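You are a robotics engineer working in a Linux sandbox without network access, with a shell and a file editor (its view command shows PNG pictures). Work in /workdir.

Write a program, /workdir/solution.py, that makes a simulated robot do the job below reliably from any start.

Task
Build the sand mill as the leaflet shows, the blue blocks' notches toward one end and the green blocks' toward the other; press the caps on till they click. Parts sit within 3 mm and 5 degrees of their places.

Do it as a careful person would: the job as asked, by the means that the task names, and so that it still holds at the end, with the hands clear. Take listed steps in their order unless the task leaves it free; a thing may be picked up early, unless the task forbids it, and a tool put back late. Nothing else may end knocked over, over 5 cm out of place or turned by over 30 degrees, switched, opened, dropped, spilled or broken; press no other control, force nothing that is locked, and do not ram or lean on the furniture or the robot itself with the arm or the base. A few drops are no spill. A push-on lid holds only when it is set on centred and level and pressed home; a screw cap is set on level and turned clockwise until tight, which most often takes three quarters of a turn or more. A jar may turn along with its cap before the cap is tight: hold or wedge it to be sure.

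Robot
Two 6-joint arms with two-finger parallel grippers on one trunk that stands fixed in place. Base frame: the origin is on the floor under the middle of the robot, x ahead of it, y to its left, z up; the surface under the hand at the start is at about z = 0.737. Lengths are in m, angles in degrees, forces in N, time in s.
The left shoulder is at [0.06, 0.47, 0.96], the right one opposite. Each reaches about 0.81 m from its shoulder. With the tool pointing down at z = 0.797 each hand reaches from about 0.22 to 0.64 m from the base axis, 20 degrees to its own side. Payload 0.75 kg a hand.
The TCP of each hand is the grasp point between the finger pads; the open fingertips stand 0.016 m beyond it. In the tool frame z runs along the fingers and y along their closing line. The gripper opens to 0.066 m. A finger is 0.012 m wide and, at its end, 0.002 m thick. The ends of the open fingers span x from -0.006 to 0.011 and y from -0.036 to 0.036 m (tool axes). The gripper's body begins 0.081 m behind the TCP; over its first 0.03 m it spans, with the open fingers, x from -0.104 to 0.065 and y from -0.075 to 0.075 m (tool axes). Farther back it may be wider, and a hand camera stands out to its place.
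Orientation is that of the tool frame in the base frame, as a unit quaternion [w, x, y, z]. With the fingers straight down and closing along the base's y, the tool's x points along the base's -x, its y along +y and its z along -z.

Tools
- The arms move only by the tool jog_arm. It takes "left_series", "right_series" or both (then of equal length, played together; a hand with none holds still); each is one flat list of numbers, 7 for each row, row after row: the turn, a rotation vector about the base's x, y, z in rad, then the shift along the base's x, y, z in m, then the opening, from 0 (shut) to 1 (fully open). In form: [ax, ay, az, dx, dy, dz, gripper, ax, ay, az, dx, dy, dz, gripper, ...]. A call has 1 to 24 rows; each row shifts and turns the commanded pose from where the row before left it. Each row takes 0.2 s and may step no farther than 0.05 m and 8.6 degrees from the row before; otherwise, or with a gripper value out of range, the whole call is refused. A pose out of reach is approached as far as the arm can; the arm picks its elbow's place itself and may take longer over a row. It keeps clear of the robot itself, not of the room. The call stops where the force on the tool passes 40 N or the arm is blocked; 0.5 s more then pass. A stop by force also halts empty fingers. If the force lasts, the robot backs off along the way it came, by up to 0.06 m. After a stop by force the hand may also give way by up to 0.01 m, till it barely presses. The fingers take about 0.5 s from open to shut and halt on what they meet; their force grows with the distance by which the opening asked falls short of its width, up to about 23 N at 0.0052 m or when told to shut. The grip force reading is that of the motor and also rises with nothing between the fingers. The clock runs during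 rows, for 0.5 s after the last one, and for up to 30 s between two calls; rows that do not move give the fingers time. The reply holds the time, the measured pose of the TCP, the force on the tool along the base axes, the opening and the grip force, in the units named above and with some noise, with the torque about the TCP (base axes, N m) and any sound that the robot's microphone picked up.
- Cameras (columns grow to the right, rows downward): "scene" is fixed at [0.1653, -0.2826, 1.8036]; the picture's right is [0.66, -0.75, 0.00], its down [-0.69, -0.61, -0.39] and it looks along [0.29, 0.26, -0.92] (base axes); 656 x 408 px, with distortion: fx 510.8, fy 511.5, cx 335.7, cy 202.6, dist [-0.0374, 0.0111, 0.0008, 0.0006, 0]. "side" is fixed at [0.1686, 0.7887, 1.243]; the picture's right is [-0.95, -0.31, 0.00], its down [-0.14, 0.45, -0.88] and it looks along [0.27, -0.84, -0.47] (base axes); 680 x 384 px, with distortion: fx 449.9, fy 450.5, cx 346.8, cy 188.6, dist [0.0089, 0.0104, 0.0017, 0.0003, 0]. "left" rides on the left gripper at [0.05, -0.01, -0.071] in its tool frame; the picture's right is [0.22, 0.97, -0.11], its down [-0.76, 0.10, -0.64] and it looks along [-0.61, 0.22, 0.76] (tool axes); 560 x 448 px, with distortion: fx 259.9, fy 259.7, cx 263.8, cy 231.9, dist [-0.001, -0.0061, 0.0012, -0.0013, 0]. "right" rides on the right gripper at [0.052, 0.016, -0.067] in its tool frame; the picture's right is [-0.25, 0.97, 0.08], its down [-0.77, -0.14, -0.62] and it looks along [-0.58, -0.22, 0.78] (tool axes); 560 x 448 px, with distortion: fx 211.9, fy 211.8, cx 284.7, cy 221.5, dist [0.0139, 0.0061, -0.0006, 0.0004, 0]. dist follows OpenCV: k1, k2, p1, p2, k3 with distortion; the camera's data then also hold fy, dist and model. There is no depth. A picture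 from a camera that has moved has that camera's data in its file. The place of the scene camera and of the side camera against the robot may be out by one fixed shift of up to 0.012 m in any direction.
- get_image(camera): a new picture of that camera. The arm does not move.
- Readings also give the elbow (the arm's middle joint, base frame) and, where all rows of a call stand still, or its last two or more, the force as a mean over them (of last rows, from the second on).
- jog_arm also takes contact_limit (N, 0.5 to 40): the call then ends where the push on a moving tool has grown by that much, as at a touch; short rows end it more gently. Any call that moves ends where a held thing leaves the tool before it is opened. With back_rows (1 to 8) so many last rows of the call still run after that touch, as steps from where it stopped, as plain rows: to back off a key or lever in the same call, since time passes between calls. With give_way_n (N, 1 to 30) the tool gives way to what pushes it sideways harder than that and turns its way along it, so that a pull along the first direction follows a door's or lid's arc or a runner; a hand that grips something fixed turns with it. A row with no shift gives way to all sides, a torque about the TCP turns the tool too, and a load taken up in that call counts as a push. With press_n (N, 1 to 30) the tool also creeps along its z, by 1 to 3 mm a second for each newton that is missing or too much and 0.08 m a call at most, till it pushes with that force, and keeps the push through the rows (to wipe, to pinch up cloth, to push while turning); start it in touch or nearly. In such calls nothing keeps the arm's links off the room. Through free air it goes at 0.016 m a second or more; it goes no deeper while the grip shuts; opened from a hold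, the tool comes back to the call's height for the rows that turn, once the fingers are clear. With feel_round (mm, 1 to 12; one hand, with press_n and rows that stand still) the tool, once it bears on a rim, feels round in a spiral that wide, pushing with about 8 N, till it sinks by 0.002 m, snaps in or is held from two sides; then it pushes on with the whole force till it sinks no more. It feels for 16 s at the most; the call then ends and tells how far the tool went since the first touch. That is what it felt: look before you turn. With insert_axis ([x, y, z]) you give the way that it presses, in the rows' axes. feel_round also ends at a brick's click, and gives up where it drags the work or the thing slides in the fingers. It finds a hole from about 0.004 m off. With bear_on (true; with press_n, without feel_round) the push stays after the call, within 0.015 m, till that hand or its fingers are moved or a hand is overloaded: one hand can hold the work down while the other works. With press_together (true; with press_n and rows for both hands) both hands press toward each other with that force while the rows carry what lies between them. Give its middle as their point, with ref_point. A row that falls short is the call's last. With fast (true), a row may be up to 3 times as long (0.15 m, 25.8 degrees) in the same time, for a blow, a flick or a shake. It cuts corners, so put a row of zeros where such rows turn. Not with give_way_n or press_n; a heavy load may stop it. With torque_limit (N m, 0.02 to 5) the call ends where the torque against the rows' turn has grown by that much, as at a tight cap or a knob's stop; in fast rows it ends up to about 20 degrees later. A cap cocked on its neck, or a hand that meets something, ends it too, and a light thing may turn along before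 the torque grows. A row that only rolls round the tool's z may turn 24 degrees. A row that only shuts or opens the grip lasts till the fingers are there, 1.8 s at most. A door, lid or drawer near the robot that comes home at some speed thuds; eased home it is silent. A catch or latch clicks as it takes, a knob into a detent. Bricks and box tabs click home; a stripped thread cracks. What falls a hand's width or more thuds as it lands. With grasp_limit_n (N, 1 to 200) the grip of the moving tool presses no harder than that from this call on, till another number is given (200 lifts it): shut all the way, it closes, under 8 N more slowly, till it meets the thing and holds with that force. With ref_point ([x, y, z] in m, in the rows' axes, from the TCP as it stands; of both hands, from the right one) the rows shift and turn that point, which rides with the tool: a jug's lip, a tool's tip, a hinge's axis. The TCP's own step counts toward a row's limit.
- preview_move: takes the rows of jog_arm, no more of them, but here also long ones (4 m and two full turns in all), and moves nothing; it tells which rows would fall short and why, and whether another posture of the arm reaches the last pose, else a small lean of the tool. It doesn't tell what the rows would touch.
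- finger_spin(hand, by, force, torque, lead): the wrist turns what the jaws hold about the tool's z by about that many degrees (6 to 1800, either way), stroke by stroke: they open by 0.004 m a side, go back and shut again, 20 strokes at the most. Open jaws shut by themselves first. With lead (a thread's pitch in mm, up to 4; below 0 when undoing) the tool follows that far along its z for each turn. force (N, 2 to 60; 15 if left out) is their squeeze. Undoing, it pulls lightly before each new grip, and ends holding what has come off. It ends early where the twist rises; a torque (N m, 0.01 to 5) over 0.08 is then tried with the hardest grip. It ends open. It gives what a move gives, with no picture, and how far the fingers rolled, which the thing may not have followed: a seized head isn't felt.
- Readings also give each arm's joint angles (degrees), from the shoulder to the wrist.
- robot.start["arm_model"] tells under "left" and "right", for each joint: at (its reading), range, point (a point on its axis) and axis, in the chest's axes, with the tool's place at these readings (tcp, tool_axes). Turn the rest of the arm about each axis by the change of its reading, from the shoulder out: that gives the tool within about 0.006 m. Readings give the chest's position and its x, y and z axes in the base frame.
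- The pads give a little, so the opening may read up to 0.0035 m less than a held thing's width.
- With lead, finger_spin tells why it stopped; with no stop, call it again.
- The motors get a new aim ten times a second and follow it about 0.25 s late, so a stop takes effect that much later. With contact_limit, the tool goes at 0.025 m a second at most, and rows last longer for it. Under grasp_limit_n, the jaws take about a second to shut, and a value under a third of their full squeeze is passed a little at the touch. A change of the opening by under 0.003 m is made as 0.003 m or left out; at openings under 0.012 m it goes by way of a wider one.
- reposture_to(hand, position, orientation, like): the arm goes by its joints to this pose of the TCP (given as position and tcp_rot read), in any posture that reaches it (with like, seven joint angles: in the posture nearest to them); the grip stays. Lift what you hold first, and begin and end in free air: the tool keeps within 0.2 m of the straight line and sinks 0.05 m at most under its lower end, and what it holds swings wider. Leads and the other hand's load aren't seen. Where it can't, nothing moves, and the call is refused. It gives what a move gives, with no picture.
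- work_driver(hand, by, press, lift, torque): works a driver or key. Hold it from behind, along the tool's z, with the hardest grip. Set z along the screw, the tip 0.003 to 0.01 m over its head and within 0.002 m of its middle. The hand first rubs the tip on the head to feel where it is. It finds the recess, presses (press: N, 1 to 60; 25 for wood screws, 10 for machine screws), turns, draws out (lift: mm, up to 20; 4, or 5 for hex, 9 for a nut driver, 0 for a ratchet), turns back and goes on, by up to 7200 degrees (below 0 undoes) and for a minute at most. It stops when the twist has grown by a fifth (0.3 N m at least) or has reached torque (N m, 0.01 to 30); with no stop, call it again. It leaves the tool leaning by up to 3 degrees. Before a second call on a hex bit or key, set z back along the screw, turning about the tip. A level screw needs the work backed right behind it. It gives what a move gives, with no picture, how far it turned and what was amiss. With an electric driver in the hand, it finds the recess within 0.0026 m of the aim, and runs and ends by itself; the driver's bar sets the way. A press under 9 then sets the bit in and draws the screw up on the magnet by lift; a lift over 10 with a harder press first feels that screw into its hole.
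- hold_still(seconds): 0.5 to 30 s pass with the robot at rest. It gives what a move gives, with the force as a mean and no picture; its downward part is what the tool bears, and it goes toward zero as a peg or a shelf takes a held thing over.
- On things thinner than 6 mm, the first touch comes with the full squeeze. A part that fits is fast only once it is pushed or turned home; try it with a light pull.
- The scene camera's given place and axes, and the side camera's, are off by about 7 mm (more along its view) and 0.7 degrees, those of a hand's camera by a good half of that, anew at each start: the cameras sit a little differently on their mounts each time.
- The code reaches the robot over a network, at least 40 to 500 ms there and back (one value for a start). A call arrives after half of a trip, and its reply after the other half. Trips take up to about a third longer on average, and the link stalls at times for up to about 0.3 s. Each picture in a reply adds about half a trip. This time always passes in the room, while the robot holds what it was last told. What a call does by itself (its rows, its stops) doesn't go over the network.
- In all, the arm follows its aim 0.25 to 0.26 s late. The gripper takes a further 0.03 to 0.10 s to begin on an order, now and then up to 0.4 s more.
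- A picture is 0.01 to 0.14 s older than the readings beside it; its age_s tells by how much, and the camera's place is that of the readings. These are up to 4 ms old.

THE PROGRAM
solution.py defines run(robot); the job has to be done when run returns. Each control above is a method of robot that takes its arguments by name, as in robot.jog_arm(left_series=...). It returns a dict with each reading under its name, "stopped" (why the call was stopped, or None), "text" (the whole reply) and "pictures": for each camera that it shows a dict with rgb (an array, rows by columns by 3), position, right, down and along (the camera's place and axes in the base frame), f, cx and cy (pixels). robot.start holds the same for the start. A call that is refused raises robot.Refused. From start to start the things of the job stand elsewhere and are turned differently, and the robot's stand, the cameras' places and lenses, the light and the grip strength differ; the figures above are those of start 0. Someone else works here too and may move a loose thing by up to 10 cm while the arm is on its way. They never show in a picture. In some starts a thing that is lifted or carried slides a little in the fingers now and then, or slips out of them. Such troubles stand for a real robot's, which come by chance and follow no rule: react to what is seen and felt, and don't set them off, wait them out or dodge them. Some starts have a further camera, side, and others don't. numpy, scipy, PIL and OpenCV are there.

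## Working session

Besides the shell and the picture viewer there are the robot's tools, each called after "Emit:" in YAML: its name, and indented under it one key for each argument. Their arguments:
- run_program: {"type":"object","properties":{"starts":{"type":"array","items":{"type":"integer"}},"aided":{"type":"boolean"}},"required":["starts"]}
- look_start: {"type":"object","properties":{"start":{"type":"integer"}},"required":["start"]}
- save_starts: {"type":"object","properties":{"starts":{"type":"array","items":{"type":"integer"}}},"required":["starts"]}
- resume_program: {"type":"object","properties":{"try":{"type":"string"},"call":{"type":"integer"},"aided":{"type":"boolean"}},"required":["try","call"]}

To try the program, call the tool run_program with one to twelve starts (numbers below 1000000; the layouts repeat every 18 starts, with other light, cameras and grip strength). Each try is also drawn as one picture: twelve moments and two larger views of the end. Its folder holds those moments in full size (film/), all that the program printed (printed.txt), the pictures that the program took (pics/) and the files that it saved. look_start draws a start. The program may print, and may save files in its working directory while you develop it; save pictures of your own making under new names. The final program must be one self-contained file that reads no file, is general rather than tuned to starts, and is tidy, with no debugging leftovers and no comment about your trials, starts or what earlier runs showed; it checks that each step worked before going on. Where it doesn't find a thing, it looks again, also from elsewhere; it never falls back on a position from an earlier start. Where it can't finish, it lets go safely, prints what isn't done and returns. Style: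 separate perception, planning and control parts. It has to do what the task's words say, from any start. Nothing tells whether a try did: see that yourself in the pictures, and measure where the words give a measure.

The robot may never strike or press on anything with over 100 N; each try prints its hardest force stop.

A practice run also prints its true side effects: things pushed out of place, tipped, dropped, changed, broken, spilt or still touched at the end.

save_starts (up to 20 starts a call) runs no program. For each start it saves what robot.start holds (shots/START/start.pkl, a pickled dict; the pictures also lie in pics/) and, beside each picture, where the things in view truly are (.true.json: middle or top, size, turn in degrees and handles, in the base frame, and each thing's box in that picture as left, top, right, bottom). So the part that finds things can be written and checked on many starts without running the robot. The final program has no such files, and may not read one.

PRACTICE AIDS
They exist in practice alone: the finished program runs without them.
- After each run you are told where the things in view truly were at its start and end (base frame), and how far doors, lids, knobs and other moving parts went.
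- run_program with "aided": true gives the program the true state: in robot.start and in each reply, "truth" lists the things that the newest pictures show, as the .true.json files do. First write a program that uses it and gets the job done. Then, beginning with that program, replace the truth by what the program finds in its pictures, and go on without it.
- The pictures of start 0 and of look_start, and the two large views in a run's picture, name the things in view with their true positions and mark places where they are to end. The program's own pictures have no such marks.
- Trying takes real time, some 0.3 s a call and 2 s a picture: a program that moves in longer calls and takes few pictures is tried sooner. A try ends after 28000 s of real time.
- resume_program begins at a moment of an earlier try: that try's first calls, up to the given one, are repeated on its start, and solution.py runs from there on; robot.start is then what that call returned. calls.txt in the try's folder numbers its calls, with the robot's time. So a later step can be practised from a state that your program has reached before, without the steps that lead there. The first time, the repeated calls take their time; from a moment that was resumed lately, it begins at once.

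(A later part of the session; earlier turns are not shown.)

Emit:
run_program:
  starts: [1,5,9,10,13,14]
  aided: true

```text
start 1: the program ran to its end; ended at 112 s after 56 calls; force stops 0; side effects: none; picture: runs/010_start1/film.png
truly, at the start (base frame, m): mill base middle [0.486, -0.051, 0.835], turned -20.0 degrees; blue side block middle [0.27, 0.145, 0.77], turned -77.0 degrees; blue side block middle [0.463, 0.111, 0.77], turned -127.0 degrees; green side block middle [0.343, 0.162, 0.782], turned 119.0 degrees; green side block middle [0.597, 0.239, 0.782], turned 166.0 degrees; red paddle wheel middle [0.289, -0.307, 0.794], turned 88.0 degrees; yellow paddle wheel middle [0.286, -0.395, 0.794], turned 88.0 degrees; mill bridge middle [0.456, -0.336, 0.763], turned 135.0 degrees; sand hopper middle [0.386, -0.466, 0.772], turned 102.0 degrees; post cap middle [0.285, 0.002, 0.755], turned 178.0 degrees; post cap middle [0.398, 0.389, 0.755], turned 0.0 degrees; post cap middle [0.568, 0.139, 0.755], turned -127.0 degrees; post cap middle [0.313, 0.288, 0.755], turned 69.0 degrees; wheel rest middle [0.287, -0.349, 0.773], turned -92.0 degrees
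truly, at the end (base frame, m): mill base middle [0.486, -0.051, 0.835], turned -20.0 degrees; blue side block middle [0.27, 0.145, 0.77], turned -77.0 degrees; blue side block middle [0.463, 0.111, 0.77], turned -127.0 degrees; green side block middle [0.343, 0.162, 0.782], turned 119.0 degrees; green side block middle [0.597, 0.239, 0.782], turned 166.0 degrees; red paddle wheel middle [0.289, -0.307, 0.794], turned 88.0 degrees; yellow paddle wheel middle [0.286, -0.395, 0.794], turned 88.0 degrees; mill bridge middle [0.456, -0.336, 0.763], turned 135.0 degrees; sand hopper middle [0.386, -0.466, 0.772], turned 102.0 degrees; post cap middle [0.285, 0.002, 0.755], turned 178.0 degrees; post cap middle [0.398, 0.389, 0.755], turned 0.0 degrees; post cap middle [0.568, 0.139, 0.755], turned -127.0 degrees; post cap middle [0.313, 0.288, 0.755], turned 69.0 degrees; wheel rest middle [0.287, -0.349, 0.773], turned -92.0 degrees
truly, parts that move: sand pail handle turns from 93 (shut) to -93 (open) degrees: 93 at the start, 93 to 93 on the way, 93 at the end
2 3 6 3 cpu 0 pics 18

start 5: the program ran to its end; ended at 99 s after 62 calls; force stops 0; side effects: none; picture: runs/010_start5/film.png
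truly, at the start (base frame, m): mill base middle [0.409, -0.168, 0.835], turned -110.0 degrees; blue side block middle [0.497, 0.059, 0.765], turned -56.0 degrees; blue side block middle [0.367, 0.078, 0.765], turned 104.0 degrees; green side block middle [0.315, 0.059, 0.778], turned -90.0 degrees; green side block middle [0.643, 0.127, 0.778], turned 69.0 degrees; red paddle wheel middle [0.325, -0.398, 0.791], turned 74.0 degrees; yellow paddle wheel middle [0.298, -0.491, 0.791], turned 74.0 degrees; mill bridge middle [0.553, -0.266, 0.756], turned -98.0 degrees; sand hopper middle [0.54, -0.469, 0.767], turned 156.0 degrees; post cap middle [0.369, 0.307, 0.748], turned 103.0 degrees; post cap middle [0.425, 0.226, 0.748], turned -77.0 degrees; post cap middle [0.323, 0.237, 0.748], turned 35.0 degrees; post cap middle [0.611, -0.128, 0.748], turned 46.0 degrees; wheel rest middle [0.313, -0.442, 0.768], turned -106.0 degrees
truly, at the end (base frame, m): mill base middle [0.409, -0.168, 0.835], turned -110.0 degrees; blue side block middle [0.497, 0.059, 0.765], turned -56.0 degrees; blue side block middle [0.367, 0.078, 0.765], turned 104.0 degrees; green side block middle [0.315, 0.059, 0.778], turned -90.0 degrees; green side block middle [0.643, 0.127, 0.778], turned 69.0 degrees; red paddle wheel middle [0.325, -0.398, 0.791], turned 74.0 degrees; yellow paddle wheel middle [0.298, -0.491, 0.791], turned 74.0 degrees; mill bridge middle [0.553, -0.266, 0.756], turned -98.0 degrees; sand hopper middle [0.54, -0.469, 0.767], turned 156.0 degrees; post cap middle [0.369, 0.307, 0.748], turned 103.0 degrees; post cap middle [0.425, 0.226, 0.748], turned -77.0 degrees; post cap middle [0.323, 0.237, 0.748], turned 35.0 degrees; post cap middle [0.611, -0.128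, 0.748], turned 46.0 degrees; wheel rest middle [0.313, -0.442, 0.768], turned -106.0 degrees
truly, parts that move: sand pail handle turns from 93 (shut) to -93 (open) degrees: 93 at the start, 93 to 93 on the way, 93 at the end
2 2 1 15 cpu 1 pics 18

start 9: the program ran to its end; ended at 106 s after 69 calls; force stops 0; side effects: none; picture: runs/010_start9/film.png
truly, at the start (base frame, m): mill base middle [0.293, -0.219, 0.85], turned 170.0 degrees; blue side block middle [0.514, -0.06, 0.776], turned -85.0 degrees; blue side block middle [0.405, 0.11, 0.776], turned 48.0 degrees; green side block middle [0.454, -0.068, 0.789], turned 94.0 degrees; green side block middle [0.278, 0.136, 0.789], turned 96.0 degrees; red paddle wheel middle [0.314, -0.42, 0.803], turned 89.0 degrees; yellow paddle wheel middle [0.312, -0.521, 0.803], turned 89.0 degrees; mill bridge middle [0.469, -0.491, 0.767], turned 165.0 degrees; sand hopper middle [0.506, -0.65, 0.778], turned 169.0 degrees; post cap middle [0.462, 0.052, 0.758], turned -61.0 degrees; post cap middle [0.486, 0.211, 0.758], turned 97.0 degrees; post cap middle [0.53, 0.121, 0.758], turned 98.0 degrees; post cap middle [0.383, 0.295, 0.758], turned -146.0 degrees; leaflet middle [0.687, -0.228, 0.891], turned -98.0 degrees; wheel rest middle [0.313, -0.468, 0.779], turned -91.0 degrees
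truly, at the end (base frame, m): mill base middle [0.293, -0.219, 0.85], turned 170.0 degrees; blue side block middle [0.514, -0.06, 0.776], turned -85.0 degrees; blue side block middle [0.405, 0.11, 0.776], turned 48.0 degrees; green side block middle [0.454, -0.068, 0.789], turned 94.0 degrees; green side block middle [0.278, 0.136, 0.789], turned 96.0 degrees; red paddle wheel middle [0.314, -0.42, 0.803], turned 89.0 degrees; yellow paddle wheel middle [0.312, -0.521, 0.803], turned 89.0 degrees; mill bridge middle [0.469, -0.491, 0.767], turned 165.0 degrees; sand hopper middle [0.506, -0.65, 0.778], turned 169.0 degrees; post cap middle [0.462, 0.052, 0.758], turned -61.0 degrees; post cap middle [0.486, 0.211, 0.758], turned 97.0 degrees; post cap middle [0.53, 0.121, 0.758], turned 98.0 degrees; post cap middle [0.383, 0.295, 0.758], turned -146.0 degrees; wheel rest middle [0.313, -0.468, 0.779], turned -91.0 degrees
truly, parts that move: sand pail handle turns from 93 (shut) to -93 (open) degrees: 93 at the start, 93 to 93 on the way, 93 at the end
10 15 2 0 cpu 1 pics 18

start 10: the program ran to its end; ended at 88 s after 58 calls; force stops 0; side effects: none; picture: runs/010_start10/film.png
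truly, at the start (base frame, m): mill base middle [0.467, -0.049, 0.84], turned -153.0 degrees; blue side block middle [0.284, 0.121, 0.771], turned 80.0 degrees; blue side block middle [0.504, 0.137, 0.771], turned 177.0 degrees; green side block middle [0.369, 0.168, 0.784], turned 68.0 degrees; green side block middle [0.223, -0.068, 0.784], turned -52.0 degrees; red paddle wheel middle [0.289, -0.295, 0.797], turned 80.0 degrees; yellow paddle wheel middle [0.273, -0.388, 0.797], turned 80.0 degrees; mill bridge middle [0.493, -0.196, 0.763], turned -168.0 degrees; sand hopper middle [0.475, -0.39, 0.773], turned -129.0 degrees; post cap middle [0.459, 0.212, 0.755], turned -114.0 degrees; post cap middle [0.409, 0.094, 0.755], turned -3.0 degrees; post cap middle [0.471, 0.072, 0.755], turned 175.0 degrees; post cap middle [0.351, 0.341, 0.755], turned -15.0 degrees; wheel rest middle [0.282, -0.339, 0.774], turned -100.0 degrees; sand pail handle middle [0.718, -0.552, 0.874], turned to 93.0 degrees (shut 93.0, open -93.0); sand pail middle [0.751, -0.514, 0.817], turned -41.0 degrees
truly, at the end (base frame, m): mill base middle [0.467, -0.049, 0.84], turned -153.0 degrees; blue side block middle [0.284, 0.121, 0.771], turned 80.0 degrees; blue side block middle [0.504, 0.137, 0.771], turned 177.0 degrees; green side block middle [0.369, 0.168, 0.784], turned 68.0 degrees; green side block middle [0.223, -0.068, 0.784], turned -52.0 degrees; red paddle wheel middle [0.289, -0.295, 0.797], turned 80.0 degrees; yellow paddle wheel middle [0.273, -0.388, 0.797], turned 80.0 degrees; mill bridge middle [0.493, -0.196, 0.763], turned -168.0 degrees; sand hopper middle [0.475, -0.39, 0.773], turned -129.0 degrees; post cap middle [0.459, 0.212, 0.755], turned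 -114.0 degrees; post cap middle [0.409, 0.094, 0.755], turned -3.0 degrees; post cap middle [0.471, 0.072, 0.755], turned 175.0 degrees; post cap middle [0.351, 0.341, 0.755], turned -15.0 degrees; wheel rest middle [0.282, -0.339, 0.774], turned -100.0 degrees
truly, parts that move: sand pail handle turns from 93 (shut) to -93 (open) degrees: 93 at the start, 93 to 93 on the way, 93 at the end
10 4 1 1 cpu 1 pics 18

start 13: the program ran to its end; ended at 106 s after 69 calls; force stops 0; side effects: none; picture: runs/010_start13/film.png
truly, at the start (base frame, m): mill base middle [0.473, -0.068, 0.825], turned -157.0 degrees; blue side block middle [0.531, 0.208, 0.757], turned -110.0 degrees; blue side block middle [0.449, 0.166, 0.757], turned -92.0 degrees; green side block middle [0.368, 0.085, 0.769], turned -77.0 degrees; green side block middle [0.64, 0.042, 0.769], turned -87.0 degrees; red paddle wheel middle [0.333, -0.28, 0.782], turned 98.0 degrees; yellow paddle wheel middle [0.345, -0.374, 0.782], turned 98.0 degrees; mill bridge middle [0.608, -0.26, 0.749], turned 44.0 degrees; sand hopper middle [0.461, -0.535, 0.759], turned -6.0 degrees; post cap middle [0.36, 0.36, 0.74], turned 29.0 degrees; post cap middle [0.449, 0.074, 0.74], turned -32.0 degrees; post cap middle [0.642, 0.351, 0.74], turned 54.0 degrees; post cap middle [0.534, 0.298, 0.74], turned -83.0 degrees; wheel rest middle [0.339, -0.324, 0.76], turned -82.0 degrees
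truly, at the end (base frame, m): mill base middle [0.473, -0.068, 0.825], turned -157.0 degrees; blue side block middle [0.531, 0.208, 0.757], turned -110.0 degrees; blue side block middle [0.449, 0.166, 0.757], turned -92.0 degrees; green side block middle [0.368, 0.085, 0.769], turned -77.0 degrees; green side block middle [0.64, 0.042, 0.769], turned -87.0 degrees; red paddle wheel middle [0.333, -0.28, 0.782], turned 98.0 degrees; yellow paddle wheel middle [0.345, -0.374, 0.782], turned 98.0 degrees; mill bridge middle [0.608, -0.26, 0.749], turned 44.0 degrees; sand hopper middle [0.461, -0.535, 0.759], turned -6.0 degrees; post cap middle [0.36, 0.36, 0.74], turned 29.0 degrees; post cap middle [0.449, 0.074, 0.74], turned -32.0 degrees; post cap middle [0.642, 0.351, 0.74], turned 54.0 degrees; post cap middle [0.534, 0.298, 0.74], turned -83.0 degrees; wheel rest middle [0.339, -0.324, 0.76], turned -82.0 degrees
truly, parts that move: sand pail handle turns from 93 (shut) to -93 (open) degrees: 93 at the start, 93 to 93 on the way, 93 at the end
13 3 1 10 cpu 1 pics 18

start 14: the program ran to its end; ended at 100 s after 66 calls; force stops 0; side effects: none; picture: runs/010_start14/film.png
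truly, at the start (base frame, m): mill base middle [0.391, -0.145, 0.836], turned -69.0 degrees; blue side block middle [0.224, 0.081, 0.763], turned -85.0 degrees; blue side block middle [0.587, 0.006, 0.763], turned -95.0 degrees; green side block middle [0.388, 0.148, 0.776], turned 104.0 degrees; green side block middle [0.607, 0.194, 0.776], turned 99.0 degrees; red paddle wheel middle [0.33, -0.34, 0.79], turned 83.0 degrees; yellow paddle wheel middle [0.318, -0.44, 0.79], turned 83.0 degrees; mill bridge middle [0.507, -0.418, 0.754], turned -68.0 degrees; sand hopper middle [0.596, -0.563, 0.765], turned 35.0 degrees; post cap middle [0.44, 0.259, 0.745], turned -35.0 degrees; post cap middle [0.387, 0.25, 0.745], turned -115.0 degrees; post cap middle [0.354, 0.096, 0.745], turned 38.0 degrees; post cap middle [0.633, 0.304, 0.745], turned -76.0 degrees; wheel rest middle [0.325, -0.387, 0.766], turned -97.0 degrees
truly, at the end (base frame, m): mill base middle [0.391, -0.145, 0.836], turned -69.0 degrees; blue side block middle [0.224, 0.081, 0.763], turned -85.0 degrees; blue side block middle [0.587, 0.006, 0.763], turned -95.0 degrees; green side block middle [0.388, 0.148, 0.776], turned 104.0 degrees; green side block middle [0.607, 0.194, 0.776], turned 99.0 degrees; red paddle wheel middle [0.33, -0.34, 0.79], turned 83.0 degrees; yellow paddle wheel middle [0.318, -0.44, 0.79], turned 83.0 degrees; mill bridge middle [0.507, -0.418, 0.754], turned -68.0 degrees; sand hopper middle [0.596, -0.563, 0.765], turned 35.0 degrees; post cap middle [0.44, 0.259, 0.745], turned -35.0 degrees; post cap middle [0.387, 0.25, 0.745], turned -115.0 degrees; post cap middle [0.354, 0.096, 0.745], turned 38.0 degrees; post cap middle [0.633, 0.304, 0.745], turned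 -76.0 degrees; wheel rest middle [0.325, -0.387, 0.766], turned -97.0 degrees
truly, parts that move: sand pail handle turns from 93 (shut) to -93 (open) degrees: 93 at the start, 93 to 93 on the way, 93 at the end
0 2 7 15 cpu 1 pics 18
```

```bash
cd /workdir; ls runs; ls $(ls -d runs/* | tail -1)/pics | head -40 | tr '\n' ' '
```

```text
002_start0
004_start0
005_start2
006_start16
008_start0
008_start18
009_start0
010_start1
010_start10
010_start13
010_start14
010_start5
010_start9
000_left.json 000_left.png 000_right.json 000_right.png 000_scene.json 000_scene.png 000_side.json 000_side.png 006_scene.json 006_scene.png 007_side.json 007_side.png 009_left.json 009_left.png 024_left.json 024_left.png 028_left.json 028_left.png 031_left.json 031_left.png 051_left.json 051_left.png 054_left.json 054_left.png 056_left.json 056_left.png 058_left.json 058_left.png 062_right.json 062_right.png 067_right.json 067_right.png 071_right.json 071_right.png 074_right.json 074_right.png 076_right.json 076_right.png 079_right.json 079_right.png 
```

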